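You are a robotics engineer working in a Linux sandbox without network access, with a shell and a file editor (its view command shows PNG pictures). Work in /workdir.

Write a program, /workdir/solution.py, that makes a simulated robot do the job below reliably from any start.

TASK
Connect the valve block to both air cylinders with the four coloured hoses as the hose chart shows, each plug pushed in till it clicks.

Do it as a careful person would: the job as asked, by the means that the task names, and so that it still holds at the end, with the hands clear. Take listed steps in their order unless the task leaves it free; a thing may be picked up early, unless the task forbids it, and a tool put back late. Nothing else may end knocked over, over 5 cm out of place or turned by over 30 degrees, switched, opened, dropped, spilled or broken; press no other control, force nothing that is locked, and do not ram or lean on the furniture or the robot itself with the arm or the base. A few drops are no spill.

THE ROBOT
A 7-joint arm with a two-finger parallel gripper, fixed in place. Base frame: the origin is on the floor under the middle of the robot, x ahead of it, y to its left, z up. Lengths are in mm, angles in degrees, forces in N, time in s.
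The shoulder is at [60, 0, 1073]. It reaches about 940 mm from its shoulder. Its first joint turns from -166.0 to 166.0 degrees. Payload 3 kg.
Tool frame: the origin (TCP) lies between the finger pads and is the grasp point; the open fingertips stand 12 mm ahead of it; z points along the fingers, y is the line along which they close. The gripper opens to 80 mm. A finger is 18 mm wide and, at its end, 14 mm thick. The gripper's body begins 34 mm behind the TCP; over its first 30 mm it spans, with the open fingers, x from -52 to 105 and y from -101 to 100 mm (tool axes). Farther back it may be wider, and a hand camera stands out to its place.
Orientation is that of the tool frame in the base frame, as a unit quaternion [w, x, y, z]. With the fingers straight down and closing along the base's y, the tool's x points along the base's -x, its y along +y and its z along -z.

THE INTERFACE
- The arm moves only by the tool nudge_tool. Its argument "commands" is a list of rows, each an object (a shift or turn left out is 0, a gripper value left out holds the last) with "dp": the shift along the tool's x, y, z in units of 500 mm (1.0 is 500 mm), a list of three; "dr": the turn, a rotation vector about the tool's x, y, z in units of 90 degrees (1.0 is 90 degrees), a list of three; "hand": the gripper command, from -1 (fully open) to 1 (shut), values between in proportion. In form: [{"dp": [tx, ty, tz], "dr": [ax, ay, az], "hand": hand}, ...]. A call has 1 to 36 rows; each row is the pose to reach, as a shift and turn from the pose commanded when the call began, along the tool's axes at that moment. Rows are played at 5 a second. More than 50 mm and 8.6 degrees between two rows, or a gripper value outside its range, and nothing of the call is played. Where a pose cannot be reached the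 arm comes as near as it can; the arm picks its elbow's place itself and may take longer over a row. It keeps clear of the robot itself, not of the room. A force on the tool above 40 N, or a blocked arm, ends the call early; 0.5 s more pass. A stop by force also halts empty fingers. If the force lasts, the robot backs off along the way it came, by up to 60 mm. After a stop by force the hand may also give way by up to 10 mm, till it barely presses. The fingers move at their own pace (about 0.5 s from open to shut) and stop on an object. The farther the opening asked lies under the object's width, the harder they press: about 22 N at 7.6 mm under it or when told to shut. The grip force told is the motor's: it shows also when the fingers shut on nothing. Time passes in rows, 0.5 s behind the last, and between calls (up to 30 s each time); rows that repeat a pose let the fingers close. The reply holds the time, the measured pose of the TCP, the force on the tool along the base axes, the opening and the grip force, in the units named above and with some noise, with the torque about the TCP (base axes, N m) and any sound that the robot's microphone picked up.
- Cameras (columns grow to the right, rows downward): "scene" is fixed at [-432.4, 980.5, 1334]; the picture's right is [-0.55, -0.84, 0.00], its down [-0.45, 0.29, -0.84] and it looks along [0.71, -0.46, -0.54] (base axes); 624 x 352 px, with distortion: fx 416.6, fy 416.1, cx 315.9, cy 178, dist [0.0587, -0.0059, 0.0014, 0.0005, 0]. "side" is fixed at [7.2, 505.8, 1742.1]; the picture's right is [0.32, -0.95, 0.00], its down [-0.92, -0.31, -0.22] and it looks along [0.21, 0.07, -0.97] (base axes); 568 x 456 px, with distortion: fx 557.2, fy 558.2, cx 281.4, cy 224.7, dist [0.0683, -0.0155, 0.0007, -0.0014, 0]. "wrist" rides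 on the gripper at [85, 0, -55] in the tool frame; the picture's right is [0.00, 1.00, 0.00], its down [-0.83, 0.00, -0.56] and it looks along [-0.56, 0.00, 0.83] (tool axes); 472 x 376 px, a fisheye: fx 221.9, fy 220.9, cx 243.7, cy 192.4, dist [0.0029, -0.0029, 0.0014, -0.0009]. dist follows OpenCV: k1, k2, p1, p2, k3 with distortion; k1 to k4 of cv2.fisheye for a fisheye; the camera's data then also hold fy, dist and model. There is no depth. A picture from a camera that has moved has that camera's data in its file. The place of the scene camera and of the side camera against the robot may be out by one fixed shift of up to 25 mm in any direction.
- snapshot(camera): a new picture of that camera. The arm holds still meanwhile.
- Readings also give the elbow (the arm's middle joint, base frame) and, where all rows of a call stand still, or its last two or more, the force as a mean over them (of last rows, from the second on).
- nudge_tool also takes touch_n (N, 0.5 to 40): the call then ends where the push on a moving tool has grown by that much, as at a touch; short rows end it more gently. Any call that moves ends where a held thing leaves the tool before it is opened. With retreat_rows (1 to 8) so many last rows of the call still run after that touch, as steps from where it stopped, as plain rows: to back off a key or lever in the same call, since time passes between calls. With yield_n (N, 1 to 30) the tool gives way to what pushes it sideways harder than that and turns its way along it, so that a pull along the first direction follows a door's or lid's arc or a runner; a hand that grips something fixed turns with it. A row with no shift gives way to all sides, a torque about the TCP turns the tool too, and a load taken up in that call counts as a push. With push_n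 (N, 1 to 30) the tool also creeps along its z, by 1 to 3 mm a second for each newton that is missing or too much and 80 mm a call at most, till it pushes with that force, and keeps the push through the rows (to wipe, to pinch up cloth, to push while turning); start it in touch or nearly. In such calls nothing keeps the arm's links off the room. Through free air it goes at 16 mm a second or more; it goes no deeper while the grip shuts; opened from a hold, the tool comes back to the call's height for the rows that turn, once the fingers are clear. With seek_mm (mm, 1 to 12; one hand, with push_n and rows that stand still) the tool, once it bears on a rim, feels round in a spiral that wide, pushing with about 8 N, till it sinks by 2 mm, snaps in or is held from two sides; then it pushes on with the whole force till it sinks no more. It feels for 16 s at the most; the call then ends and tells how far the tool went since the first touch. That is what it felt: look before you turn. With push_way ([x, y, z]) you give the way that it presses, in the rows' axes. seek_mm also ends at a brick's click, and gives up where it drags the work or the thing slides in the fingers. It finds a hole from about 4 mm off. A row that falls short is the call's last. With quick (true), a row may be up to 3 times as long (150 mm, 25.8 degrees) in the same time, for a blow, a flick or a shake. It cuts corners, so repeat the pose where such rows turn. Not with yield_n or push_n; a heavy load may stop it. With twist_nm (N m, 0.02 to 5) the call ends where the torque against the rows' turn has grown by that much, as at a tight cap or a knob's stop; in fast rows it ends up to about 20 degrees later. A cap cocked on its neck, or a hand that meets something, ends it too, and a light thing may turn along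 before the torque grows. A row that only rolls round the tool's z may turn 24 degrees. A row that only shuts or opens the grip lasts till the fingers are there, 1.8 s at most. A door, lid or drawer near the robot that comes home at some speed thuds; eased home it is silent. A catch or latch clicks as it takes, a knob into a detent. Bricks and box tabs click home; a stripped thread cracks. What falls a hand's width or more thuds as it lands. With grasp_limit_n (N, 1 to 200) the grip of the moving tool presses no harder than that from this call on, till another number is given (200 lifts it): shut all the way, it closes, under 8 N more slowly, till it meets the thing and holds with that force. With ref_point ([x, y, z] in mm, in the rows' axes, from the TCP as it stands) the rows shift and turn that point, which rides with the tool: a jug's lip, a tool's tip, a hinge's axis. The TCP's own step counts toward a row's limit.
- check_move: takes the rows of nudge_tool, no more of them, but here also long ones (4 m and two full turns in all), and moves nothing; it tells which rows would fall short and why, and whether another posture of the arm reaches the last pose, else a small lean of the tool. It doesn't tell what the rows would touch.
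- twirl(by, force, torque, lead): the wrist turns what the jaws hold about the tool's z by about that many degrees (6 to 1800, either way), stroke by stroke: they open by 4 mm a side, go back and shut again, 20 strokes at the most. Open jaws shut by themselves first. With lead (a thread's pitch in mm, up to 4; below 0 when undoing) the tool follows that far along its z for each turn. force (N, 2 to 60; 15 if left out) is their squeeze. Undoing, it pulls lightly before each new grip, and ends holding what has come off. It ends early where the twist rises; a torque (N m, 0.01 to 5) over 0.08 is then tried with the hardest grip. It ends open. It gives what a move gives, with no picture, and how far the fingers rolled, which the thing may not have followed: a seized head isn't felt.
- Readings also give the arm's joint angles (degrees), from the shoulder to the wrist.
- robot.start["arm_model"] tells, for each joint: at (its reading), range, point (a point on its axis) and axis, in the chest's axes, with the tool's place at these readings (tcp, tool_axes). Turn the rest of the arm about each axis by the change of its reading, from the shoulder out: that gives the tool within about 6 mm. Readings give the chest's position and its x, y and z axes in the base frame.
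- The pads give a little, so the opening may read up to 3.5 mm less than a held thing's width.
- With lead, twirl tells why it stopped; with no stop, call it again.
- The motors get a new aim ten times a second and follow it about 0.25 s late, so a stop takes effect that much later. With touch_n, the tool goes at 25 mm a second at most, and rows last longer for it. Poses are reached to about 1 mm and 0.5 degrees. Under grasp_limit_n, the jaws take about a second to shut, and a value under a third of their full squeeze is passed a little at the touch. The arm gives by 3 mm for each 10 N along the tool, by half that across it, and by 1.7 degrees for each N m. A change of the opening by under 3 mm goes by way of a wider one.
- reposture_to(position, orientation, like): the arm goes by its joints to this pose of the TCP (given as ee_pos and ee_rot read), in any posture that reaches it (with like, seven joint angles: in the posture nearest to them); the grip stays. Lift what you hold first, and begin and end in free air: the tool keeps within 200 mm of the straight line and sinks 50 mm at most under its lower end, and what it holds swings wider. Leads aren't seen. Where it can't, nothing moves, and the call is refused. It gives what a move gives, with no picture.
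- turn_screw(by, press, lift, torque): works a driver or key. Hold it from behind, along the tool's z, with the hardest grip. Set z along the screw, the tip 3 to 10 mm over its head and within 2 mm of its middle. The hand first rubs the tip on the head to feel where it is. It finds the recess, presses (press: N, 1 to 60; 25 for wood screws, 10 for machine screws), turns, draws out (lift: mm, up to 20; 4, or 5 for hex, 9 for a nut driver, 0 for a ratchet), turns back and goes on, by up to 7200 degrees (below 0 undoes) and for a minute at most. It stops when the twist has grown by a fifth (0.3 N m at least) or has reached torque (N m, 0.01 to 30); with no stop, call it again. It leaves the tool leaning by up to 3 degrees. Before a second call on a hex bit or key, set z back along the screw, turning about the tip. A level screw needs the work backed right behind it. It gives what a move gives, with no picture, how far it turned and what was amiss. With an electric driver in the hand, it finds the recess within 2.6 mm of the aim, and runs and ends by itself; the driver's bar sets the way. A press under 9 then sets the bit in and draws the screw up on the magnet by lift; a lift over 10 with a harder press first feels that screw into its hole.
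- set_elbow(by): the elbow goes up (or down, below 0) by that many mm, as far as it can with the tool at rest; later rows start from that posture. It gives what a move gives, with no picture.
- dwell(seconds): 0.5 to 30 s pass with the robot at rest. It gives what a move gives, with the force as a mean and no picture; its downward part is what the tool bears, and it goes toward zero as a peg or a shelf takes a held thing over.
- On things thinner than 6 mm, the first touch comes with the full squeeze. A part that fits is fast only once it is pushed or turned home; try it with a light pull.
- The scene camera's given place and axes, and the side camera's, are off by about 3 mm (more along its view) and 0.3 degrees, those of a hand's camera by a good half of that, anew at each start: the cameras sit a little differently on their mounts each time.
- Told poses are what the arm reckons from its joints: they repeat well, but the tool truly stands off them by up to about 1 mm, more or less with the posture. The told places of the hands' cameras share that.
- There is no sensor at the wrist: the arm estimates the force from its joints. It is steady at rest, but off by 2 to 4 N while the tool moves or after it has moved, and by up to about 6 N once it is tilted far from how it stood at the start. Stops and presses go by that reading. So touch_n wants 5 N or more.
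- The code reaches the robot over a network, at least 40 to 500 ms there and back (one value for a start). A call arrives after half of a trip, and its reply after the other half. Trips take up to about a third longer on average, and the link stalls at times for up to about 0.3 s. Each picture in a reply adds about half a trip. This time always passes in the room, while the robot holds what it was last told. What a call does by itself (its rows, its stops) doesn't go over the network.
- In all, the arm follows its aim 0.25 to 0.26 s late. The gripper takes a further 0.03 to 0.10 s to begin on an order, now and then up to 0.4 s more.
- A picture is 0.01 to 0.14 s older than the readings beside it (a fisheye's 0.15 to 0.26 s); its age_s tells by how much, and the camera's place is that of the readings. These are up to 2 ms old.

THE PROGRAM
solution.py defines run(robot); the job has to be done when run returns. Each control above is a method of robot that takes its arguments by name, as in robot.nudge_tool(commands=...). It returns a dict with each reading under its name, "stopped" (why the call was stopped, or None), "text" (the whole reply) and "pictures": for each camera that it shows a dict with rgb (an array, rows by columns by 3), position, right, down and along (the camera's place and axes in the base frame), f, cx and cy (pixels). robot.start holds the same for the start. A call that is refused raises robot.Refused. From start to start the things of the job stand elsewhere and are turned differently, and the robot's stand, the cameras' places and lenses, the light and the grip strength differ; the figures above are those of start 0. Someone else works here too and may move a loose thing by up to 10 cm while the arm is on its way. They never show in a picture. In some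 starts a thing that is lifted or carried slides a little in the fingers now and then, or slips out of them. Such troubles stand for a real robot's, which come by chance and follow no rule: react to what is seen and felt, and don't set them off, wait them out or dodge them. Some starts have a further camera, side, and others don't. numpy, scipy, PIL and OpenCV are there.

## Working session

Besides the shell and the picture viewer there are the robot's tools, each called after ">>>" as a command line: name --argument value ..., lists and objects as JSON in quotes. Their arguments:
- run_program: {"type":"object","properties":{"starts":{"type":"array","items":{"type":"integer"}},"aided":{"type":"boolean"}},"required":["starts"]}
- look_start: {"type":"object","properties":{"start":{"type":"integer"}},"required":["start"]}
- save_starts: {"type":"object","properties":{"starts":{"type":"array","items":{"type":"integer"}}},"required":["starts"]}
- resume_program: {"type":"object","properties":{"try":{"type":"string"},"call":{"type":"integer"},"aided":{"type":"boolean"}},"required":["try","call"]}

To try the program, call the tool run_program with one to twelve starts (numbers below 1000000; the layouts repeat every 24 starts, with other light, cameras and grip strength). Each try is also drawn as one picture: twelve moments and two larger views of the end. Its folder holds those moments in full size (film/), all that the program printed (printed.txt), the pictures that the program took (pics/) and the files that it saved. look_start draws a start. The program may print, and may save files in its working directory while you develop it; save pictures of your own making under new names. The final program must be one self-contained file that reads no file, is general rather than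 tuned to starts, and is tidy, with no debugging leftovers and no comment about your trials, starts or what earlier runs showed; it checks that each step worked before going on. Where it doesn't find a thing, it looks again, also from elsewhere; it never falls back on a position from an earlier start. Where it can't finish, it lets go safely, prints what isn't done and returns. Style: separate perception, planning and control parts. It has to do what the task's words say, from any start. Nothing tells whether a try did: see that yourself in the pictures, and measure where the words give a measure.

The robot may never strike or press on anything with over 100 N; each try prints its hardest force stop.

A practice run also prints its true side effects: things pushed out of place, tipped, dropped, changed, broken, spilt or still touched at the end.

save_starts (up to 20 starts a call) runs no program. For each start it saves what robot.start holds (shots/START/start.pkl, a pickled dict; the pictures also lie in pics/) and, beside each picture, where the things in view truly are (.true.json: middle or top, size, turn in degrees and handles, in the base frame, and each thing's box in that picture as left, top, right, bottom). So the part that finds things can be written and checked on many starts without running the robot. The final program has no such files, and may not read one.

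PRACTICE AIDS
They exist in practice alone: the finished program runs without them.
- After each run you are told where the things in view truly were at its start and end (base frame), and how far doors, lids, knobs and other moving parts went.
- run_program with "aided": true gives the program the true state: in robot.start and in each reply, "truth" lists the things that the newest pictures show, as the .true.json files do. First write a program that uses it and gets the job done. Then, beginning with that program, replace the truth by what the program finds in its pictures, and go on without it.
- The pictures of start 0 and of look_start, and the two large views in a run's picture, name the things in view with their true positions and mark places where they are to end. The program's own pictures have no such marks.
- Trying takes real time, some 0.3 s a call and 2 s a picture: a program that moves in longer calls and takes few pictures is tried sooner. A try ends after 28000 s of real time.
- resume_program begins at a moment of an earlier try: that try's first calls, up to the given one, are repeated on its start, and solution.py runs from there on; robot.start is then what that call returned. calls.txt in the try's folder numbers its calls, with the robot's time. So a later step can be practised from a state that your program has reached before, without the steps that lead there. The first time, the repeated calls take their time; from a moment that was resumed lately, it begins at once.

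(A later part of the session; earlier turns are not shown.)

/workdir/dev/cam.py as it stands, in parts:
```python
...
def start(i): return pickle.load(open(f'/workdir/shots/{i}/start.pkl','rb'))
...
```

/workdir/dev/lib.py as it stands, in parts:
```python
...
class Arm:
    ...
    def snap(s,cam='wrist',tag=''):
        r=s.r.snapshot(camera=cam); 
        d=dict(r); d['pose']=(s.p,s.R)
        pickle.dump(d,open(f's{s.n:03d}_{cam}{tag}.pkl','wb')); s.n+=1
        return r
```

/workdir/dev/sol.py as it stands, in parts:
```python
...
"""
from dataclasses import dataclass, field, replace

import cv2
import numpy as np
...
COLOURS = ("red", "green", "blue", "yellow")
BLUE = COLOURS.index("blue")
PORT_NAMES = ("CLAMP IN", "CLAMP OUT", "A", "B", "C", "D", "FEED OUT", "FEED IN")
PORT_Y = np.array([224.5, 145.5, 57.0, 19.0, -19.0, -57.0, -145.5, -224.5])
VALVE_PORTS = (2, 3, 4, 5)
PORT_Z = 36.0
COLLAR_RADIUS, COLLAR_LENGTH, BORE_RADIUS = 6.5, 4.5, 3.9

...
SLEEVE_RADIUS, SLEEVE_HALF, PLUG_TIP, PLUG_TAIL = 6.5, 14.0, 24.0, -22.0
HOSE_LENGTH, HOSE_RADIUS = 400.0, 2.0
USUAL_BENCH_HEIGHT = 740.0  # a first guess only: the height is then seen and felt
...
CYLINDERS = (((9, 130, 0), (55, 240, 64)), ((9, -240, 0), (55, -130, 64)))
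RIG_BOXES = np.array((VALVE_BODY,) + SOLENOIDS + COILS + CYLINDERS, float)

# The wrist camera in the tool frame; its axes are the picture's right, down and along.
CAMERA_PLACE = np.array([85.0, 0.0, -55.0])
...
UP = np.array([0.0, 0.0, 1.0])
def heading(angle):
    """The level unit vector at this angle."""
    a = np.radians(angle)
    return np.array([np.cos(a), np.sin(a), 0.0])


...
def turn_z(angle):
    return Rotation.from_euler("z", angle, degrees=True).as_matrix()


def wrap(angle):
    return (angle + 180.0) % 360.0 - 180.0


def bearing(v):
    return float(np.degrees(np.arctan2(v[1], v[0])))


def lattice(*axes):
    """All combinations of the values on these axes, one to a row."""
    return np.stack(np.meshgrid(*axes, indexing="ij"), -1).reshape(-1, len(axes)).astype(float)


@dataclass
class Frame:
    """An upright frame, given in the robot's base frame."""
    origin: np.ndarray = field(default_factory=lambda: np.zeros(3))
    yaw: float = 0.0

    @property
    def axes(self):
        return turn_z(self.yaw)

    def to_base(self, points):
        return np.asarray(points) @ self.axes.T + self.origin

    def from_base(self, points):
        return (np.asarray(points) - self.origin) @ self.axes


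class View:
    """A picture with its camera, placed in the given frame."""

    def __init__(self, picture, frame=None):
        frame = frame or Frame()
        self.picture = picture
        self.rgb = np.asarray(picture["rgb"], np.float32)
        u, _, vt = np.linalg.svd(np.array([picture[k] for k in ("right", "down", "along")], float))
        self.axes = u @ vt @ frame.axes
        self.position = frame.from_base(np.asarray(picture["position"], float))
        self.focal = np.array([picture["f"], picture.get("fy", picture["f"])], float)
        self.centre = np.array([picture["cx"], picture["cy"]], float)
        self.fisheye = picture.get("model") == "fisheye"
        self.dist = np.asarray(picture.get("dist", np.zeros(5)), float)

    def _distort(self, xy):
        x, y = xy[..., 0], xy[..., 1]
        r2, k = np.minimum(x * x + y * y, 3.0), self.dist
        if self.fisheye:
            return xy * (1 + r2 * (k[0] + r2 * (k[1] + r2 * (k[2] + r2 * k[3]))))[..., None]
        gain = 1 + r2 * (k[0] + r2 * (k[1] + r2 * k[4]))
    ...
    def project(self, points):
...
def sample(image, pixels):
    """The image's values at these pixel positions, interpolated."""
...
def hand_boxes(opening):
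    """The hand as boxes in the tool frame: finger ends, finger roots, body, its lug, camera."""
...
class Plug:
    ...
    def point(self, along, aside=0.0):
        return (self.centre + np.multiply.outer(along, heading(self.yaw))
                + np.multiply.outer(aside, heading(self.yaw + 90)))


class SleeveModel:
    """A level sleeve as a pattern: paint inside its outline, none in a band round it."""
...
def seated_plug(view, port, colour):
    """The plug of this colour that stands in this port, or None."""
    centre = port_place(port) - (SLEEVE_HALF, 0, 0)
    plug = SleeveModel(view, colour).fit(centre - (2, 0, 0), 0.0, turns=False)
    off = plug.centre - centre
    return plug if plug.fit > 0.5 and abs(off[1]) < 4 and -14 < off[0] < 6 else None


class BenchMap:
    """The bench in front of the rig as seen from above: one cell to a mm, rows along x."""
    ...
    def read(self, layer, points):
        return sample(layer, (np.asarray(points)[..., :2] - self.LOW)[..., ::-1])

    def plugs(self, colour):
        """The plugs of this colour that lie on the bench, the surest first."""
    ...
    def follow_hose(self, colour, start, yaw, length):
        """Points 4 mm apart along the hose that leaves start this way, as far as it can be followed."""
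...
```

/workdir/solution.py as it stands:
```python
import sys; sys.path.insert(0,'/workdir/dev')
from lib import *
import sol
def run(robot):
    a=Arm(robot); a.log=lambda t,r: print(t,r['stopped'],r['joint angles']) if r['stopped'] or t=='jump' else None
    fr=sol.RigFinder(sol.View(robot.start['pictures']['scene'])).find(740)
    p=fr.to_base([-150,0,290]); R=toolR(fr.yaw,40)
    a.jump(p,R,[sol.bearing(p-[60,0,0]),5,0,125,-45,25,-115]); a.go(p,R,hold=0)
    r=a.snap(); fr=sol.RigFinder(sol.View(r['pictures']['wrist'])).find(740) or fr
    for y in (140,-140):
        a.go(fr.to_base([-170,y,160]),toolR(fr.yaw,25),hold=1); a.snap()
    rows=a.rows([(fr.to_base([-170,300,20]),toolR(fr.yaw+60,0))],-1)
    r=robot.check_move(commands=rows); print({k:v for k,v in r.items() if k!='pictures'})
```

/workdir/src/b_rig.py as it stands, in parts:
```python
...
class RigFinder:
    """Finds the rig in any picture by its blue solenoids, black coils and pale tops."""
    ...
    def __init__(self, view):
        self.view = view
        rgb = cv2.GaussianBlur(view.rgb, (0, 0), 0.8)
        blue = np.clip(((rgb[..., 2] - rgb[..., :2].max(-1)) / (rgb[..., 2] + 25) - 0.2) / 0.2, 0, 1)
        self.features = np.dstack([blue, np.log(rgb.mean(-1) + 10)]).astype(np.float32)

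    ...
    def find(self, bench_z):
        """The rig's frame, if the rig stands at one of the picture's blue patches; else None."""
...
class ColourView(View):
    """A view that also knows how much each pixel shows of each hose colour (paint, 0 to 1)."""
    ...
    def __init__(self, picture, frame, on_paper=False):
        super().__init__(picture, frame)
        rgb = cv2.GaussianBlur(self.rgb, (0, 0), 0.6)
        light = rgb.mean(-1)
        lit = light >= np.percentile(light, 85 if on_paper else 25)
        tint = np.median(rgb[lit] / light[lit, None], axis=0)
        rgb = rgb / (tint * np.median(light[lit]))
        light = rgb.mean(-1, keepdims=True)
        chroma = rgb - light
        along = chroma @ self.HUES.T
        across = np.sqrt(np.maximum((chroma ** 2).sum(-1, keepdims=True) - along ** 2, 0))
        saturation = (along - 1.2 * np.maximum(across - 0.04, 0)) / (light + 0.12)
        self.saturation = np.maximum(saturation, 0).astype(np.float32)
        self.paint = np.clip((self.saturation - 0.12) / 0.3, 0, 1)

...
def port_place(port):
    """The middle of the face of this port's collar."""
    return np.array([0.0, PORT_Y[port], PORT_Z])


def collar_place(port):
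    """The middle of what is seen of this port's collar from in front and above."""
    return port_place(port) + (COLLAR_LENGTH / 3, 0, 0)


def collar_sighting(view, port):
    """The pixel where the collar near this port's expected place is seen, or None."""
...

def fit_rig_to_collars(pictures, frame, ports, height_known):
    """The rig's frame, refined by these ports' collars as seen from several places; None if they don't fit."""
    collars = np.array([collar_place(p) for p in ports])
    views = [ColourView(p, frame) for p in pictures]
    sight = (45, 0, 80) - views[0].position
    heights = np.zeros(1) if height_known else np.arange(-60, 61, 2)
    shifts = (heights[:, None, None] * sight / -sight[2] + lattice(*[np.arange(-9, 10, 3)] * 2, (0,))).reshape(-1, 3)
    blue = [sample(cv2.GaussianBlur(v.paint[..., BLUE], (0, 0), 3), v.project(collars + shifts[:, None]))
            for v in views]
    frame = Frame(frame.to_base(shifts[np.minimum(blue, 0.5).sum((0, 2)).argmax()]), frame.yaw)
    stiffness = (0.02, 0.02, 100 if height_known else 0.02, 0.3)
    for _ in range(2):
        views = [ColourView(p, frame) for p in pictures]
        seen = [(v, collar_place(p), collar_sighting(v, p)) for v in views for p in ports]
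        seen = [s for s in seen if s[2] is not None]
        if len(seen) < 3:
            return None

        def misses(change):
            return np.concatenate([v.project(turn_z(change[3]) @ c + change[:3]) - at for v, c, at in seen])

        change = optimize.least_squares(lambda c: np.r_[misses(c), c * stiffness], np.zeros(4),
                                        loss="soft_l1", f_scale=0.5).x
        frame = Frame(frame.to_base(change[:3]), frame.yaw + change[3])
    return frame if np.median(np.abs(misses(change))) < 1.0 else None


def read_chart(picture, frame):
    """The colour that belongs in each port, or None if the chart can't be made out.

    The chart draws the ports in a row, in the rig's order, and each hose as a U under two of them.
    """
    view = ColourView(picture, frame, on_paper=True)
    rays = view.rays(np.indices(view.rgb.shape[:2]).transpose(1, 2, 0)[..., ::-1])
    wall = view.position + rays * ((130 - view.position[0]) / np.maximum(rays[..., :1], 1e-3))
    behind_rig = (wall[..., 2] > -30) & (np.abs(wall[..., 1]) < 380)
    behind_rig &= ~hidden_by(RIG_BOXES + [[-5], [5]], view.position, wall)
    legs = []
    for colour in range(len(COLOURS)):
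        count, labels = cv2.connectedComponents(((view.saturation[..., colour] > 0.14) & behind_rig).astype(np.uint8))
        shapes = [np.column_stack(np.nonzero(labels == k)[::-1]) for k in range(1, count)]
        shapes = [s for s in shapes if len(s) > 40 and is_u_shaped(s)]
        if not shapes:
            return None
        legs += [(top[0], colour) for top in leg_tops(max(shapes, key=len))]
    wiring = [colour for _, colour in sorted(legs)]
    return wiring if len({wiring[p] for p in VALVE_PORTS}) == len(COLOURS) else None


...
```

```bash
cd /workdir/src; python3 - <<'E'
s=open('b_rig.py').read()
a=s.index("def fit_rig_to_collars"); b=s.index("def read_chart")
s=s[:a]+'''def sight_collars(pictures, frame):
    """The collars in these pictures as (picture, port, pixel). The frame, taken from the first
    picture, may be off along that picture's line of sight."""
    collars = np.array([collar_place(p) for p in PORTS])
    views = [ColourView(p, frame) for p in pictures]
    sight = (45, 0, 80) - views[0].position
    shifts = (np.arange(-60, 61, 2)[:, None, None] * sight / -sight[2]
              + lattice((-6, -3, 0, 3, 6), (-6, -3, 0, 3, 6), (0,))).reshape(-1, 3)
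    blue = [sample(cv2.GaussianBlur(v.paint[..., BLUE], (0, 0), 3), v.project(collars + shifts[:, None]))
            for v in views]
    frame = Frame(frame.to_base(shifts[np.minimum(blue, 0.5).sum((0, 2)).argmax()]), frame.yaw)
    views = [ColourView(p, frame) for p in pictures]
    seen = [(v.picture, port, collar_sighting(v, port)) for v in views for port in PORTS
            if np.linalg.norm(port_place(port) - v.position) < 300]
    return [s for s in seen if s[2] is not None]


def fit_rig(sightings, frame, bench_z=None):
    """The rig's frame and the camera's mount that explain the sighted collars, or None if none do."""
    def unpack(x):
        return Frame(frame.to_base(x[:3]), frame.yaw + x[3]), Mount(x[4:7], x[7:])

    def misses(x):
        rig, mount = unpack(x)
        return np.concatenate([View(mount.correct(picture), rig).project(collar_place(port)) - pixel
                               for picture, port, pixel in sightings])

    def costs(x):
        felt = 0.0 if bench_z is None else frame.origin[2] + x[2] - bench_z
        return np.r_[misses(x), 10 * felt, 0.5 * x[4:] / Mount.SPREAD]

    if len({port for _, port, _ in sightings}) < 5:
        return None
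    x = optimize.least_squares(costs, np.zeros(10), loss="soft_l1", diff_step=1e-4, x_scale=1.0).x
    return unpack(x) if np.median(np.abs(misses(x))) < 1.0 else None


'''+s[b:]
s=s.replace(", diff_step=1e-4, x_scale=1.0","")
open('b_rig.py','w').write(s)
s=open('a_head.py').read()
s=s.replace("VALVE_PORTS = (2, 3, 4, 5)","PORTS, VALVE_PORTS = range(8), (2, 3, 4, 5)")
s=s.replace("COLLAR_RADIUS, COLLAR_LENGTH, BORE_RADIUS = 6.5, 4.5, 3.9","COLLAR_RADIUS, COLLAR_LENGTH = 6.5, 4.5")
s=s.replace('''class View:
    """A picture with its camera, placed in the given frame."""
''','''@dataclass
class Pose:
    """A pose of the tool: the camera's side faces yaw, and the fingers lean that way by tilt."""
    position: np.ndarray
    yaw: float = 0.0
    tilt: float = 0.0

    @property
    def axes(self):
        x = heading(self.yaw) * np.cos(np.radians(self.tilt)) + UP * np.sin(np.radians(self.tilt))
        y = heading(self.yaw - 90)
        return np.column_stack([x, y, np.cross(x, y)])

    def moved(self, ahead=0.0, left=0.0, up=0.0):
        return replace(self, position=self.position + turn_z(self.yaw) @ (ahead, left, up))

    def at_height(self, z):
        return self.moved(up=z - self.position[2])


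@dataclass
class Mount:
    """By how much the wrist camera sits off its stated pose, in its own axes."""
    shift: np.ndarray = field(default_factory=lambda: np.zeros(3))
    turn: np.ndarray = field(default_factory=lambda: np.zeros(3))

    SPREAD = np.array([1.5, 1.5, 3.5, 0.2, 0.2, 0.2])

    def correct(self, picture):
        axes = np.array([picture[k] for k in ("right", "down", "along")], float)
        right, down, along = Rotation.from_rotvec(self.turn, degrees=True).as_matrix() @ axes
        return dict(picture, position=picture["position"] + self.shift @ axes, right=right, down=down, along=along)


class View:
    """A picture with its camera, placed in the given frame."""
''')
s=s.replace("self.rgb = np.asarray(picture[\"rgb\"], np.float32)","self.rgb = np.asarray(picture[\"rgb\"])")
open('a_head.py','w').write(s)
s=open('b_rig.py').read()
s=s.replace("cv2.GaussianBlur(view.rgb, (0, 0), 0.8)","cv2.GaussianBlur(view.rgb.astype(np.float32), (0, 0), 0.8)").replace("cv2.GaussianBlur(self.rgb, (0, 0), 0.6)","cv2.GaussianBlur(self.rgb.astype(np.float32), (0, 0), 0.6)")
open('b_rig.py','w').write(s)
E
cat > d_plan.py <<'E'

# ======================================================================================
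# Planning: where to look, what to take next and how
# ======================================================================================

GRIP_TILT = 25.0        # the fingers lean so far that the camera passes over the coils
PLUG_OPENING, HOSE_OPENING, LOOK_OPENING = 22.0, 14.0, 24.0
FINGER_THICKNESS = 14.0
STAND_OFF = 42.0        # from the plug's tip to its port, for a last look at both
CARRY_HEIGHT, TRAVEL_HEIGHT = 85.0, 120.0
BENCH_FRONT, BENCH_RIGHT = -285.0, -295.0


def fingertip_drop(tilt):
    """How far the fingers' lowest edge lies under the TCP."""
    return 12 * np.cos(np.radians(tilt)) + 10 * np.sin(np.radians(tilt))


def camera_at(x, y, z, yaw=0.0, tilt=GRIP_TILT):
    """The tool's pose that puts the wrist camera at this place."""
    pose = Pose(np.array([x, y, z], float), yaw, tilt)
    return replace(pose, position=pose.position - pose.axes @ CAMERA_PLACE)


OVERVIEWS = (camera_at(-120, 0, 385, tilt=45), camera_at(-60, 0, 300, tilt=60), camera_at(-200, 0, 420, tilt=55))
PORT_VIEWS = (camera_at(-125, 170, 175, -20, 45), camera_at(-70, 0, 200, 0, 25), camera_at(-125, -170, 175, 20, 45))
SURVEYS = (camera_at(-115, 0, 275, tilt=12), camera_at(-130, 190, 230, tilt=12), camera_at(-130, -190, 230, tilt=12))
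INSPECTIONS = (camera_at(-45, 125, 190), camera_at(-45, -125, 190))


def hand_is_clear(pose, opening, seated, margin=5.0):
    """Whether the hand at this pose keeps off the rig and the plugs in it."""
    skin = np.vstack([lattice(*[np.linspace(a, b, int((b - a) / 10) + 2) for a, b in zip(*box)])
                      for box in hand_boxes(opening)])
    points = skin @ pose.axes.T + pose.position
    fittings = [((-45 if p in seated else 0, y - 7, PORT_Z - 7), (10, y + 7, PORT_Z + 7)) for p, y in enumerate(PORT_Y)]
    return not any(((points > low - margin) & (points < high + margin)).all(1).any()
                   for low, high in np.vstack([RIG_BOXES, ROD_AND_CHART_BOXES, fittings]))


def clutter(bench, layer, thing, along, aside):
    """The painted area (mm^2) in the two strips beside a thing's axis."""
    grid = lattice(np.arange(*along), np.r_[np.arange(*aside), -np.arange(*aside)])
    return float((bench.read(layer, thing.point(*grid.T)) > 0.5).sum())


def other_paint(bench, colour):
    return np.delete(bench.paint, colour, -1).max(-1)


def plug_grip(bench, plug, seated):
    """The pose in which the fingers take this plug ready to be pushed in; None if it doesn't lie free."""
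    if abs(plug.yaw) > 100 or plug.centre[0] < BENCH_FRONT + 15 or plug.centre[1] < BENCH_RIGHT + 15:
        return None
    if clutter(bench, other_paint(bench, plug.colour), plug, (-SLEEVE_HALF, PLUG_TIP), (0.5, 7)) > 12:
        return None
    blur = np.linalg.norm(plug.centre - bench.view.position) / 100
    strip = (SLEEVE_RADIUS + 1.5 + blur, PLUG_OPENING / 2 + FINGER_THICKNESS + 2)
    for along in (-3.5, -1.0, -6.0, 1.5):
        pose = Pose(plug.point(along), plug.yaw, GRIP_TILT).at_height(fingertip_drop(GRIP_TILT))
        free = clutter(bench, bench.paint.max(-1), plug, (along - 9, along + 15), strip) < 8
        if free and hand_is_clear(pose, PLUG_OPENING, seated):
            return pose
    return None


def hose_grips(bench, colour, path, seated):
    """Upright poses in which the fingers take this hose alone, with the length of hose before each.
    The path begins at the end that is to be moved."""
    for k in range(3, len(path) - 2):
        piece = Plug(colour, path[k], bearing(path[k - 2] - path[k + 2]))
        if path[k, 0] < BENCH_FRONT + 12 or path[k, 1] < BENCH_RIGHT + 12:
            continue
        if bench.read(bench.paint[..., colour], path[k - 2:k + 3]).min() < 0.3:
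            continue
        beside = clutter(bench, bench.paint.max(-1), piece, (-12, 13), (6, HOSE_OPENING / 2 + FINGER_THICKNESS + 3))
        if beside + clutter(bench, other_paint(bench, colour), piece, (-12, 13), (0.5, 6)) > 6:
            continue
        for flip in (0, -180):
            pose = Pose(path[k], (piece.yaw + flip + 270) % 360 - 270).at_height(fingertip_drop(0))
            if -200 < pose.yaw < 30 and hand_is_clear(pose, HOSE_OPENING, seated):
                yield pose, flip, 4.0 * k


def free_spot(bench, colour, near, other_end=None, tail=0.0, avoid=()):
    """Where a plug of this colour can lie free, pointing at the rig, with this much straight hose behind it."""
    spots = lattice(np.arange(-220, -84, 5), np.arange(-250, 281, 5), (SLEEVE_RADIUS,))
    painted = (other_paint(bench, colour) if colour is not None else bench.paint.max(-1)) > 0.5
    room = bench.read(cv2.distanceTransform((~painted).astype(np.uint8), cv2.DIST_L2, 5), spots)
    cost = 8 * np.maximum(50 - room, 0) + 0.3 * np.linalg.norm(spots - near, axis=1)
    cost += 3 * np.maximum(BENCH_FRONT + 25 - (spots[:, 0] + PLUG_TAIL - tail), 0)
    for place in avoid:
        cost += 6 * np.maximum(40 - np.linalg.norm(spots - place, axis=1), 0)
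    if other_end is not None:
        span = spots + (PLUG_TAIL - tail, 0, 0) - other_end
        cost += 10 * np.maximum(np.linalg.norm(span, axis=1) + tail - (HOSE_LENGTH - 90), 0)
        cost += 4 * np.maximum(110 - np.abs(span[:, 1]), 0)
    return spots[cost.argmin()]


@dataclass
class Scene:
    """What a survey showed: the bench, the loose plugs, and the plugs that stand in their ports."""
    bench: BenchMap
    loose: list
    seated: dict

    def other_end(self, plug, wiring):
        """Where the hose leaves its other plug, if that is known."""
        mates = [p for port, p in self.seated.items() if wiring[port] == plug.colour]
        mates += [p for p in self.loose if p.colour == plug.colour and np.linalg.norm(p.centre - plug.centre) > 11]
        return mates[0].point(PLUG_TAIL) if mates else None


def port_for(colour, wiring, seated):
    """The port for the next plug of this colour: the one on the valve block first."""
    free = [p for p in PORTS if wiring[p] == colour and p not in seated]
    return min(free, key=lambda p: p not in VALVE_PORTS)


def next_plug(scene, wiring, setbacks):
    """The plug to take next: one that lies free, first ends before second ones, short ways before long."""
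    def cost(plug):
        port = port_for(plug.colour, wiring, scene.seated)
        blocked = plug_grip(scene.bench, plug, scene.seated) is None
        return (1000 * blocked + 400 * (port not in VALVE_PORTS) + 350 * setbacks[plug.colour]
                + abs(plug.centre[1] - PORT_Y[port]))

    return min(scene.loose, key=cost)

E
cat > e_control.py <<'E'

# ======================================================================================
# Control: the arm
# ======================================================================================

class Setback(Exception):
    """A step didn't work; the job goes on after a new look."""


class Failure(Exception):
    """The job can't go on."""


class Arm:
    """The robot, commanded by poses in the rig frame."""

    def __init__(self, robot):
        self.robot, self.frame, self.mount = robot, Frame(), Mount()
        self.reading = robot.start
        self.opening = float(robot.start["grip_width"])
        self.yaw = 0.0  # as last commanded: it tells a half turn to the left from one to the right

    @property
    def axes(self):
        return self.frame.axes.T @ Rotation.from_quat(np.roll(self.reading["ee_rot"], -1)).as_matrix()

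    @property
    def pose(self):
        axes = self.axes
        return Pose(self.frame.from_base(self.reading["ee_pos"]),
                    self.yaw + wrap(bearing(axes[:, 1]) + 90 - self.yaw),
                    float(np.degrees(np.arctan2(axes[2, 0], -axes[2, 2]))))

    @property
    def force(self):
        return np.asarray(self.reading["force"]) @ self.frame.axes

    @property
    def width(self):
        return self.reading["grip_width"]

    def heard(self, sound):
        return sound in str(self.reading.get("heard", ""))

    def look(self):
        picture = self.robot.snapshot(camera="wrist")["pictures"]["wrist"]
        return ColourView(self.mount.correct(picture), self.frame)

    def rows(self, poses):
        here, axes = self.pose.position, self.axes
        return [{"dp": ((p.position - here) @ axes / 500).tolist(),
                 "dr": (Rotation.from_matrix(axes.T @ p.axes).as_rotvec(degrees=True) / 90).tolist(),
                 "hand": 1 - self.opening / 40} for p in poses]

    def path(self, waypoints, step, turn=7.5):
        poses, last = [], self.pose
        for goal in waypoints:
            shift, swing, lean = goal.position - last.position, goal.yaw - last.yaw, goal.tilt - last.tilt
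            count = max(1, int(np.ceil(max(np.linalg.norm(shift) / step, np.hypot(swing, lean) / turn))))
            poses += [Pose(last.position + shift * t, last.yaw + swing * t, last.tilt + lean * t)
                      for t in np.arange(1, count + 1) / count]
            last = goal
        return poses

    def play(self, poses, **options):
        """Plays these poses as rows and tells whether all of them ran."""
        while poses:
            count = min(36, max(1, sum(1 for _ in takewhile(lambda p: abs(p.yaw - self.pose.yaw) < 120, poses))))
            self.reading = self.robot.nudge_tool(commands=self.rows(poses[:count]), **options)
            self.yaw, poses = poses[count - 1].yaw, poses[count:]
            if self.reading["stopped"]:
                return False
        return True

    def go(self, *waypoints, step=45.0, opening=None):
        """Moves through free air and checks that the tool got there."""
        self.opening = self.opening if opening is None else opening
        poses = self.path(waypoints, step)
        if not self.play(poses + poses[-1:]):
            raise Setback(f"a move was stopped: {self.reading['stopped']}")
        pose, goal = self.pose, waypoints[-1]
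        if np.linalg.norm(pose.position - goal.position) > 4 or abs(pose.yaw - goal.yaw) + abs(pose.tilt - goal.tilt) > 4:
            raise Setback("a move fell short")

    def feel(self, goal, touch, step=1.5):
        """Creeps toward the goal and tells whether the tool met something on the way."""
        return not self.play(self.path([goal], step), touch_n=touch)

    def grip(self, opening):
        self.opening = opening
        self.play([self.pose] * 3)

    def reaches(self, *waypoints):
        poses = self.path(waypoints, 90.0, 20.0)[:36]
        return "every row is in reach" in self.robot.check_move(commands=self.rows(poses))["text"]

    def swing_to(self, goal):
        """Goes to a pose high over the bench by the joints, elbow up and wrist in the middle of its range."""
        place = self.frame.to_base(goal.position)
        turn = np.roll(Rotation.from_matrix(self.frame.axes @ goal.axes).as_quat(), 1)
        way = bearing(place - (60, 0, 0))
        for like in ([way, 5, 0, 125, -45, 25, -115], [way, 5, 0, 125, 0, 10, -170], [way, 5, 0, 125, -80, 25, -90],
                     [way + 15, 5, -15, 125, -30, 25, -130], [way - 15, 5, 15, 125, -30, 25, -130]):
            try:
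                self.reading = self.robot.reposture_to(position=place.tolist(), orientation=turn.tolist(), like=like)
            except self.robot.Refused:
                continue
            self.yaw = goal.yaw
            if not self.reading["stopped"]:
                return self.go(goal)
        self.yaw = -180.0
        self.go(self.pose.at_height(goal.position[2] + 40), goal)


# ======================================================================================
# Control: the job
# ======================================================================================

class Job:
    MOST_STEPS = 45

    def __init__(self, robot):
        self.robot, self.arm = robot, Arm(robot)
        self.wiring = None
        self.clicked = set()                 # ports whose plug was heard or felt to go home
        self.setbacks = [0] * len(COLOURS)
        self.bad_spots = []
        self.scene = None

    # --- Finding the rig -------------------------------------------------------------

    def glance_at_rig(self):
        """The rig's rough frame, from the fixed cameras."""
        pictures = self.robot.start["pictures"]
        cameras = [c for c in ("scene", "side") if c in pictures]
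        for fresh in (False, True):
            for camera in cameras:
                picture = (self.robot.snapshot(camera=camera)["pictures"] if fresh else pictures)[camera]
                frame = RigFinder(View(picture)).find(USUAL_BENCH_HEIGHT)
                if frame:
                    return frame
        raise Failure("the valve block wasn't found")

    def find_rig(self):
        arm = self.arm
        arm.frame = self.glance_at_rig()
        arm.swing_to(OVERVIEWS[0])
        overview = None
        for pose in OVERVIEWS:
            arm.go(pose, opening=LOOK_OPENING)
            picture = arm.look().picture
            frame = None if overview else RigFinder(View(picture)).find(arm.frame.origin[2])
            if frame:
                arm.frame, overview = frame, picture
            self.wiring = self.wiring or read_chart(picture, arm.frame)
            if overview and self.wiring:
                break
        else:
            raise Failure("the valve block or the hose chart wasn't made out")
        pictures = [overview]
        for pose in PORT_VIEWS:
            arm.go(pose)
            pictures.append(arm.look().picture)
        sightings = sight_collars(pictures, arm.frame)
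        fit = fit_rig(sightings, arm.frame)
        if not fit:
            raise Failure("the ports weren't made out")
        arm.frame, arm.mount = fit
        arm.frame, arm.mount = fit_rig(sightings, arm.frame, self.feel_bench()) or fit

    def feel_bench(self):
        """The bench's height, felt at a bare spot."""
        arm = self.arm
        arm.go(SURVEYS[0])
        spot = free_spot(BenchMap(arm.look(), arm.width), None, np.array([-90.0, 0.0, 0.0]))
        down = Pose(spot, 0.0, GRIP_TILT).at_height(fingertip_drop(GRIP_TILT))
        arm.go(down.at_height(TRAVEL_HEIGHT), down.moved(up=22), step=30)
        if not arm.feel(down.moved(up=-20), touch=6):
            raise Failure("the bench isn't where it was seen")
        height = arm.reading["ee_pos"][2] - fingertip_drop(GRIP_TILT)
        arm.go(arm.pose.at_height(TRAVEL_HEIGHT))
        return height

    # --- Looking ---------------------------------------------------------------------

    def survey(self):
        """Looks over the bench, from more places if a plug is missing."""
        loose, seated, first = [], {}, None
        for pose in SURVEYS:
            self.arm.go(pose, opening=LOOK_OPENING)
            view = self.arm.look()
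            seen = {port: seated_plug(view, port, self.wiring[port]) for port in PORTS if port not in seated}
            seated.update({port: plug for port, plug in seen.items() if plug})
            bench = BenchMap(view, self.arm.width, seated)
            first = first or bench
            for colour in range(len(COLOURS)):
                wanted = 2 - sum(self.wiring[port] == colour for port in seated)
                known = [p for p in loose if p.colour == colour]
                new = [p for p in bench.plugs(colour) if all(np.linalg.norm(p.centre - k.centre) > 15 for k in known)]
                loose = [p for p in loose if p.colour != colour] + sorted(known + new, key=lambda p: -p.fit)[:wanted]
            if len(seated) + sum(p.fit > 0.75 for p in loose) == len(PORTS):
                break
        self.scene = Scene(first, loose, seated)
        return self.scene

    def look_closely(self, plug):
        """The bench round this plug and the plug itself, seen from straight above."""
        arm = self.arm
        yaw = float(np.clip(plug.yaw, -45, 20))
        pose = camera_at(*plug.point(-4.0)[:2], 165, yaw)
        arm.go(pose.at_height(TRAVEL_HEIGHT), pose, opening=PLUG_OPENING)
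        bench = BenchMap(arm.look(), arm.width, self.scene.seated)
        near = [p for p in bench.plugs(plug.colour) if np.linalg.norm(p.centre - plug.centre) < 25]
        if not near:
            raise Setback(f"the {COLOURS[plug.colour]} plug isn't where it was")
        return bench, near[0]

    def look_in_hand(self, view, colour, depth):
        """The held plug in this view, and how far its middle stands ahead of the TCP."""
        pose = self.arm.pose
        plug = SleeveModel(view, colour).fit(pose.moved(ahead=3, up=-depth).position, pose.yaw, turns=False)
        return plug, float((plug.centre - pose.position) @ heading(pose.yaw))

    # --- Taking and laying down ------------------------------------------------------

    def take(self, pose, opening, size):
        """Comes down to the bench at this pose and shuts the fingers on a thing of this size.
        Returns how high the TCP then stands over the bench."""
        arm = self.arm
        arm.go(pose.at_height(max(arm.pose.position[2] - 20, 60)), pose.moved(up=25), step=30, opening=opening)
        arm.go(pose.moved(up=7), step=8)
        arm.feel(pose.moved(up=-5), touch=6)
        touched = arm.pose.position[2]
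        if touched > pose.position[2] + 2.2:
            raise Setback("a finger came down on something")
        arm.play([arm.pose.moved(up=1.0)])
        arm.grip(0.0)
        if not size - 3.5 < arm.width < size + 0.8:
            raise Setback(f"the fingers shut to {arm.width:.1f} mm instead of {size:.0f}")
        return arm.pose.position[2] - touched + fingertip_drop(pose.tilt)

    def lay_down(self, pose, opening):
        """Lowers what the fingers hold to this pose, or until it bears on something, and lets go."""
        arm = self.arm
        arm.go(pose.moved(up=16), step=25)
        arm.feel(pose.moved(up=1), touch=6, step=3)
        arm.grip(opening)
        arm.go(arm.pose.at_height(TRAVEL_HEIGHT))

    def put_plug_aside(self, colour):
        arm = self.arm
        spot = free_spot(self.scene.bench, colour, arm.pose.position, avoid=self.bad_spots)
        pose = Pose(spot, 0.0, GRIP_TILT).at_height(fingertip_drop(GRIP_TILT))
        arm.go(arm.pose.at_height(CARRY_HEIGHT), pose.at_height(CARRY_HEIGHT), step=25)
        self.lay_down(pose, PLUG_OPENING)

    def haul(self, bench, plug):
        """Draws a plug out by its hose and lays it at a free spot, pointing at the rig."""
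        arm, seated = self.arm, self.scene.seated
        path = bench.follow_hose(plug.colour, plug.point(PLUG_TAIL), plug.yaw + 180, 170)
        grips = hose_grips(bench, plug.colour, path, seated)
        grip = next((g for g in grips if arm.reaches(g[0].at_height(TRAVEL_HEIGHT), g[0])), None)
        if not grip:
            raise Setback(f"the {COLOURS[plug.colour]} hose lies nowhere free")
        pose, flip, tail = grip
        self.bad_spots.append(plug.centre)
        spot = free_spot(self.scene.bench, plug.colour, plug.centre, self.scene.other_end(plug, self.wiring),
                         tail, self.bad_spots)
        arm.go(arm.pose.at_height(TRAVEL_HEIGHT), pose.at_height(TRAVEL_HEIGHT), opening=HOSE_OPENING)
        self.take(pose, HOSE_OPENING, 2 * HOSE_RADIUS)
        hang = tail + PLUG_TIP - PLUG_TAIL
        over = Pose(spot + (PLUG_TIP, 0, 0), flip).at_height(hang + 25)
        down = Pose(spot + (PLUG_TAIL - tail, 0, 0), flip).at_height(fingertip_drop(0))
        arm.go(pose.at_height(hang + 40), over.moved(up=15), over, down.moved(up=16), step=22)
        self.lay_down(down, HOSE_OPENING + 6)

    # --- Plugging in -----------------------------------------------------------------

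    def connect(self, plug, grip, port):
        arm = self.arm
        depth = self.take(grip, PLUG_OPENING, 2 * SLEEVE_RADIUS) - SLEEVE_RADIUS
        held, ahead = self.look_in_hand(arm.look(), plug.colour, depth)
        if held.fit < 0.6:
            raise Setback("the plug isn't seen in the fingers")
        stand = Pose(port_place(port) + (-STAND_OFF - PLUG_TIP - ahead, 0, depth), 0.0, GRIP_TILT)
        arm.go(arm.pose.moved(up=15), arm.pose.at_height(CARRY_HEIGHT), stand.at_height(CARRY_HEIGHT), stand, step=25)
        for rise in (0.0, 2.5, -2.5):
            view = arm.look()
            held, now_ahead = self.look_in_hand(view, plug.colour, depth)
            if arm.width < 2 * SLEEVE_RADIUS - 3.5:
                raise Setback("the plug slipped out of the fingers")
            if held.fit < 0.6 or abs(now_ahead - ahead) > 1.5:
                self.put_plug_aside(plug.colour)
                raise Setback("the plug slid in the fingers")
            if self.push_in(self.aim(view, held, port).moved(up=rise)):
                self.clicked.add(port)
                return self.let_go_at_port()
            arm.go(arm.pose.moved(ahead=-8), stand, step=12)
        self.put_plug_aside(plug.colour)
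        raise Setback(f"the plug didn't go into {PORT_NAMES[port]}")

    def aim(self, view, held, port):
        """The tool's pose at which the held plug's tip is at the mouth of this port."""
        mouth = port_place(port)
        pixel = collar_sighting(view, port)
        if pixel is not None:
            mouth[1] += np.clip(view.at_height(pixel, PORT_Z)[1] - mouth[1], -2.5, 2.5)
        pose = self.arm.pose
        return Pose(mouth - (PLUG_TIP, 0, 0) + turn_z(-pose.yaw) @ (pose.position - held.centre), 0.0, GRIP_TILT)

    def push_in(self, mouth):
        """Pushes the held plug in from this pose and tells whether it clicked."""
        arm = self.arm
        arm.go(mouth.moved(ahead=-7), step=12)
        arm.feel(mouth.moved(ahead=18), touch=22)
        return arm.heard("snap")

    def let_go_at_port(self):
        arm = self.arm
        arm.play([arm.pose.moved(ahead=0.3 * arm.force[0])] * 2)
        arm.grip(LOOK_OPENING)
        arm.go(arm.pose.moved(ahead=-4, up=30), arm.pose.moved(ahead=-25).at_height(TRAVEL_HEIGHT), step=25)

    # --- The whole job ---------------------------------------------------------------

    def step(self, scene):
        plug = next_plug(scene, self.wiring, self.setbacks)
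        try:
            bench, plug = self.look_closely(plug)
            grip = plug_grip(bench, plug, scene.seated)
            if grip and self.arm.reaches(grip.at_height(60), grip):
                self.connect(plug, grip, port_for(plug.colour, self.wiring, scene.seated))
                self.setbacks[plug.colour] = 0
            else:
                self.haul(bench, plug)
        except Setback:
            self.setbacks[plug.colour] += 1
            raise

    def clear_hand(self):
        """Opens the fingers and goes straight up."""
        arm = self.arm
        arm.grip(LOOK_OPENING)
        if arm.pose.position[2] < TRAVEL_HEIGHT:
            arm.play(arm.path([arm.pose.at_height(TRAVEL_HEIGHT)], 20))

    def work(self):
        self.find_rig()
        for _ in range(self.MOST_STEPS):
            try:
                scene = self.survey()
                if len(scene.seated) == len(PORTS):
                    return
                if not scene.loose:
                    raise Failure("a plug is nowhere to be seen")
                self.step(scene)
            except Setback as setback:
                print(f"Trying again: {setback}.")
                self.clear_hand()
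        raise Failure("too many steps went wrong")


def run(robot):
    job = Job(robot)
    try:
        job.work()
        print("All four hoses are connected.")
    except (Failure, Setback) as trouble:
        job.clear_hand()
        print(f"Not done: {trouble}.")
E
python3 - <<'E'
s=open('a_head.py').read()
s=s.replace("from dataclasses import dataclass, field, replace\n","from dataclasses import dataclass, field, replace\nfrom itertools import takewhile\n")
s=s.replace("CYLINDERS, float)\n","CYLINDERS, float)\nROD_AND_CHART_BOXES = np.array([((20, -280, 0), (45, 280, 45)), ((65, -400, 0), (300, 400, 280))], float)\n")
open('a_head.py','w').write(s)
E
cat > ../dev/z_debug.py <<'E'


# ---- development only ----
import pickle as _pk
_log = open("log.txt", "w")
def _L(*a):
    print(*a, file=_log, flush=True)
def _f(x):
    if isinstance(x, Pose): return f"P{np.round(x.position,1).tolist()}/{x.yaw:.0f}/{x.tilt:.0f}"
    if isinstance(x, Plug): return f"{COLOURS[x.colour]}{np.round(x.centre[:2],1).tolist()}/{x.yaw:.0f}/f{x.fit:.2f}"
    if isinstance(x, Scene): return f"seated {[(k, round(v.centre[0]+14,1), round(v.fit,2)) for k, v in sorted(x.seated.items())]} loose {_f(x.loose)}".replace("np.float64", "")
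    if isinstance(x, (list, tuple)): return "[" + " ".join(_f(v) for v in x) + "]"
    if isinstance(x, float): return f"{x:.2f}"
    if isinstance(x, np.ndarray): return str(np.round(x, 1).tolist())
    if isinstance(x, (BenchMap, View)): return "_"
    return str(x)[:160]
_N = {"pic": 0, "call": 0}
def _trace(cls, name):
    fn = getattr(cls, name)
    def w(self, *a, **k):
        try:
            r = fn(self, *a, **k)
        except Exception as e:
            _L(f"{name}({_f(a) if name != 'step' else ''}) !! {e}"); raise
        _L(f"{name}({_f(a)}) -> {_f(r)}")
        return r
    setattr(cls, name, w)
for _n in ("survey", "look_closely", "look_in_hand", "take", "haul", "aim", "push_in", "feel_bench", "put_plug_aside", "connect"):
    _trace(Job, _n)
class _Robot:
    def __init__(s, r): s._r = r; s.start = r.start; s.Refused = r.Refused
    def __getattr__(s, n):
        fn = getattr(s._r, n)
        def w(**k):
            try:
                r = fn(**k)
            except s.Refused as e:
                _L(f"  {n} refused: {e}"); raise
            _N["call"] += 1
            a = _J[0].arm
            if n == "snapshot":
                if k["camera"] == "wrist":
                    _pk.dump(dict(pic=r["pictures"]["wrist"], truth=r.get("truth"), frame=(a.frame.origin, a.frame.yaw), mount=(a.mount.shift, a.mount.turn), pose=(a.pose.position, a.pose.yaw, a.pose.tilt), width=a.width), open(f"p{_N['pic']:03d}.pkl", "wb"))
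                    _L(f"  #{_N['call']} pic {_N['pic']}"); _N["pic"] += 1
            elif n == "check_move":
                if "every row is in reach" not in r["text"]: _L("  check_move:", r["text"][:300].replace("\n", " "))
            else:
                old = a.reading; a.reading = r
                _L(f"  #{_N['call']} t{r['time']:.0f} {n[:5]} {len(k.get('commands', []))} {_f(a.pose)} F{np.round(a.force).astype(int).tolist()} w{a.width} q{np.round(r['joint angles']).astype(int).tolist()} {r.get('heard') or ''} {(r['stopped'] or '')[:60]}")
                a.reading = old
            return r
        return w
_J = []
_init = Job.__init__
def _i(self, robot):
    _J[:] = [self]; _init(self, robot)
Job.__init__ = _i
_find = Job.find_rig
def _fr(self):
    _find(self); _L("rig", _f(self.arm.frame.origin), f"{self.arm.frame.yaw:.2f}", "mount", _f(self.arm.mount.shift), np.round(self.arm.mount.turn, 2), self.wiring)
Job.find_rig = _fr
_run = run
def run(robot):
    _run(_Robot(robot))
E
cat > ../dev/build.sh <<'E'
#!/bin/bash
# sol.py: the clean program; solution.py: with logging unless "final" is given
cat /workdir/src/[a-z]_*.py > /workdir/dev/sol.py
if [ "$1" = final ]; then cp /workdir/dev/sol.py /workdir/solution.py; else cat /workdir/dev/sol.py /workdir/dev/z_debug.py > /workdir/solution.py; fi
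E
../dev/build.sh; cd ../dev; python3 -c "import sol"
```

```text
(no output)
```

>>> run_program --starts '[24]'

```text
start 24: the program crashed; ended at 8 s after 7 calls; force stops 0; side effects: none; picture: runs/014_start24/film.png
truly, at the start (base frame, mm): red air hose middle [-13.0, 614.0, 743.0]; red plug middle [-8.0, 738.0, 746.0], turned -22.0 degrees; red plug middle [70.0, 706.0, 746.0], turned -22.0 degrees; green air hose middle [110.0, 623.0, 743.0]; green plug middle [190.0, 716.0, 746.0], turned -60.0 degrees; green plug middle [232.0, 644.0, 746.0], turned -59.0 degrees; blue air hose middle [89.0, 520.0, 744.0]; blue plug middle [135.0, 643.0, 746.0], turned -37.0 degrees; blue plug middle [207.0, 561.0, 746.0], turned -50.0 degrees; yellow air hose middle [246.0, 464.0, 743.0]; yellow plug middle [325.0, 559.0, 746.0], turned -60.0 degrees; yellow plug middle [367.0, 487.0, 746.0], turned -60.0 degrees
truly, at the end (base frame, mm): red air hose middle [-13.0, 614.0, 743.0]; red plug middle [-8.0, 738.0, 746.0], turned -22.0 degrees; red plug middle [70.0, 706.0, 746.0], turned -22.0 degrees; green air hose middle [110.0, 623.0, 743.0]; green plug middle [190.0, 716.0, 746.0], turned -60.0 degrees; green plug middle [232.0, 644.0, 746.0], turned -59.0 degrees; blue air hose middle [89.0, 520.0, 744.0]; blue plug middle [135.0, 643.0, 746.0], turned -37.0 degrees; blue plug middle [207.0, 561.0, 746.0], turned -50.0 degrees; yellow air hose middle [246.0, 464.0, 743.0]; yellow plug middle [325.0, 559.0, 746.0], turned -60.0 degrees; yellow plug middle [367.0, 487.0, 746.0], turned -60.0 degrees
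Traceback (most recent call last):
  File "solution.py", line 1096, in run
    _run(_Robot(robot))
    ~~~~^^^^^^^^^^^^^^^
  File "solution.py", line 1028, in run
    job.work()
    ~~~~~~~~^^
  File "solution.py", line 1010, in work
    self.find_rig()
    ~~~~~~~~~~~~~^^
  File "solution.py", line 1092, in _fr
    _find(self); _L("rig", _f(self.arm.frame.origin), f"{self.arm.frame.yaw:.2f}", "mount", _f(self.arm.mount.shift), np.round(self.arm.mount.turn, 2), self.wiring)
    ~~~~~^^^^^^
  File "solution.py", line 809, in find_rig
    arm.swing_to(OVERVIEWS[0])
    ~~~~~~~~~~~~^^^^^^^^^^^^^^
  File "solution.py", line 774, in swing_to
    self.go(self.pose.at_height(goal.position[2] + 40), goal)
    ~~~~~~~^^^^^^^^^^^^^^^^^^^^^^^^^^^^^^^^^^^^^^^^^^^^^^^^^^
  File "solution.py", line 741, in go
    if not self.play(poses + poses[-1:]):
           ~~~~~~~~~^^^^^^^^^^^^^^^^^^^^
  File "solution.py", line 731, in play
    self.reading = self.robot.nudge_tool(commands=self.rows(poses[:count]), **options)
                   ~~~~~~~~~~~~~~~~~~~~~^^^^^^^^^^^^^^^^^^^^^^^^^^^^^^^^^^^^^^^^^^^^^^
  File "solution.py", line 1068, in w
    r = fn(**k)
Refused: row 1 steps farther than a row can; nothing moved
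```

```bash
cd /workdir; cat runs/014_start24/log.txt; wc -l solution.py; python3 - <<'E'
import sys; sys.path.insert(0,'dev')
from cam import *
for i in range(0,44):
    s=start(i); print(i,s['ee_pos'],s['ee_rot'],np.round(s['joint angles']).astype(int).tolist()) if i<26 else 0
E
```

```text
  reposture_to refused: it found no way there; nothing moved
  reposture_to refused: it found no way there; nothing moved
  reposture_to refused: it found no way there; nothing moved
  reposture_to refused: it found no way there; nothing moved
  reposture_to refused: it found no way there; nothing moved
  #1 t8 nudge 18 P[-444.4, 63.1, 320.0]/-192/7 F[-2, 1, -1] w80.0 q[11, -90, 61, 133, 72, 116, 22]  
  nudge_tool refused: row 1 steps farther than a row can; nothing moved
1096 solution.py
0 [-86.6, 477.6, 1114.3] [0.0, 0.0, 1.0, 0.0] [53, -16, 50, 123, 13, 68, 97]
1 [298.0, 474.5, 1135.3] [0.0, 0.0, 1.0, 0.001] [62, -5, 2, 115, 0, 70, 63]
2 [383.7, 406.9, 1056.7] [0.0, 0.0, 1.0, 0.0] [51, -4, 0, 125, 0, 59, 51]
3 [472.7, 258.0, 1121.7] [0.0, 0.0, 1.0, 0.0] [31, -12, 1, 125, 0, 68, 32]
4 [-52.7, 482.0, 1061.9] [0.001, 0.0, 1.0, 0.0] [59, -11, 42, 129, 9, 59, 96]
5 [317.4, 461.0, 1077.3] [0.0, 0.0, 1.0, 0.0] [59, -4, 1, 122, 0, 62, 61]
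6 [372.3, 311.9, 1053.5] [0.001, 0.001, 1.0, 0.001] [45, -17, 0, 140, 0, 57, 45]
7 [442.8, 324.4, 1076.3] [0.0, 0.001, 1.0, 0.0] [39, -8, 2, 127, 0, 61, 40]
8 [202.5, 490.6, 1028.1] [-0.002, 0.002, 1.0, 0.0] [73, -3, 1, 129, 0, 54, 74]
9 [407.2, 209.7, 1073.6] [0.0, 0.001, 1.0, 0.001] [31, -25, 0, 144, 0, 61, 31]
10 [36.8, 510.6, 1113.9] [0.0, 0.0, 1.0, 0.0] [52, -10, 39, 121, 7, 67, 87]
11 [418.4, 176.6, 1082.0] [0.0, 0.0, 1.0, 0.0] [26, -26, 0, 144, 0, 63, 26]
12 [-44.7, 429.1, 1076.3] [0.0, 0.0, 1.0, 0.0] [65, -23, 36, 137, 15, 62, 92]
13 [357.9, 327.5, 1083.7] [0.0, 0.0, 1.0, 0.0] [48, -19, 0, 137, 0, 62, 48]
14 [361.7, 155.8, 1048.2] [0.001, 0.0, 1.0, -0.001] [27, -37, 1, 157, 0, 60, 27]
15 [183.7, 355.9, 1087.9] [0.002, -0.002, 1.0, 0.0] [70, -31, 1, 147, 0, 64, 70]
16 [334.2, 351.5, 1104.5] [0.0, 0.0, 1.0, 0.0] [52, -19, 0, 134, 0, 65, 52]
17 [221.7, 314.7, 1036.8] [0.0, 0.0, 1.0, 0.0] [63, -33, 0, 156, 0, 57, 63]
18 [385.6, 294.2, 1084.8] [0.0, 0.0, 1.0, 0.0] [42, -19, 0, 137, 0, 62, 42]
19 [-19.8, 484.9, 1110.8] [0.0, 0.0, 1.0, 0.0] [46, -18, 49, 125, 14, 68, 88]
20 [353.2, 331.7, 1072.9] [-0.001, 0.0, 1.0, 0.0] [47, -18, 1, 138, 1, 60, 48]
21 [86.4, 528.4, 1103.7] [0.0, -0.001, 1.0, 0.0] [80, -4, 7, 119, 1, 66, 86]
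22 [306.0, 376.6, 1098.7] [0.0, 0.0, 1.0, 0.0] [78, -19, -20, 134, -7, 65, 63]
23 [43.3, 387.4, 1094.9] [-0.001, 0.0, 1.0, -0.002] [67, -32, 23, 144, 13, 67, 81]
24 [-136.4, 368.5, 1136.3] [0.0, 0.001, 1.0, 0.001] [55, -43, 50, 133, 32, 80, 90]
25 [455.7, 224.0, 1044.2] [0.0, 0.0, 1.0, 0.0] [29, -14, 1, 138, 0, 56, 29]
```

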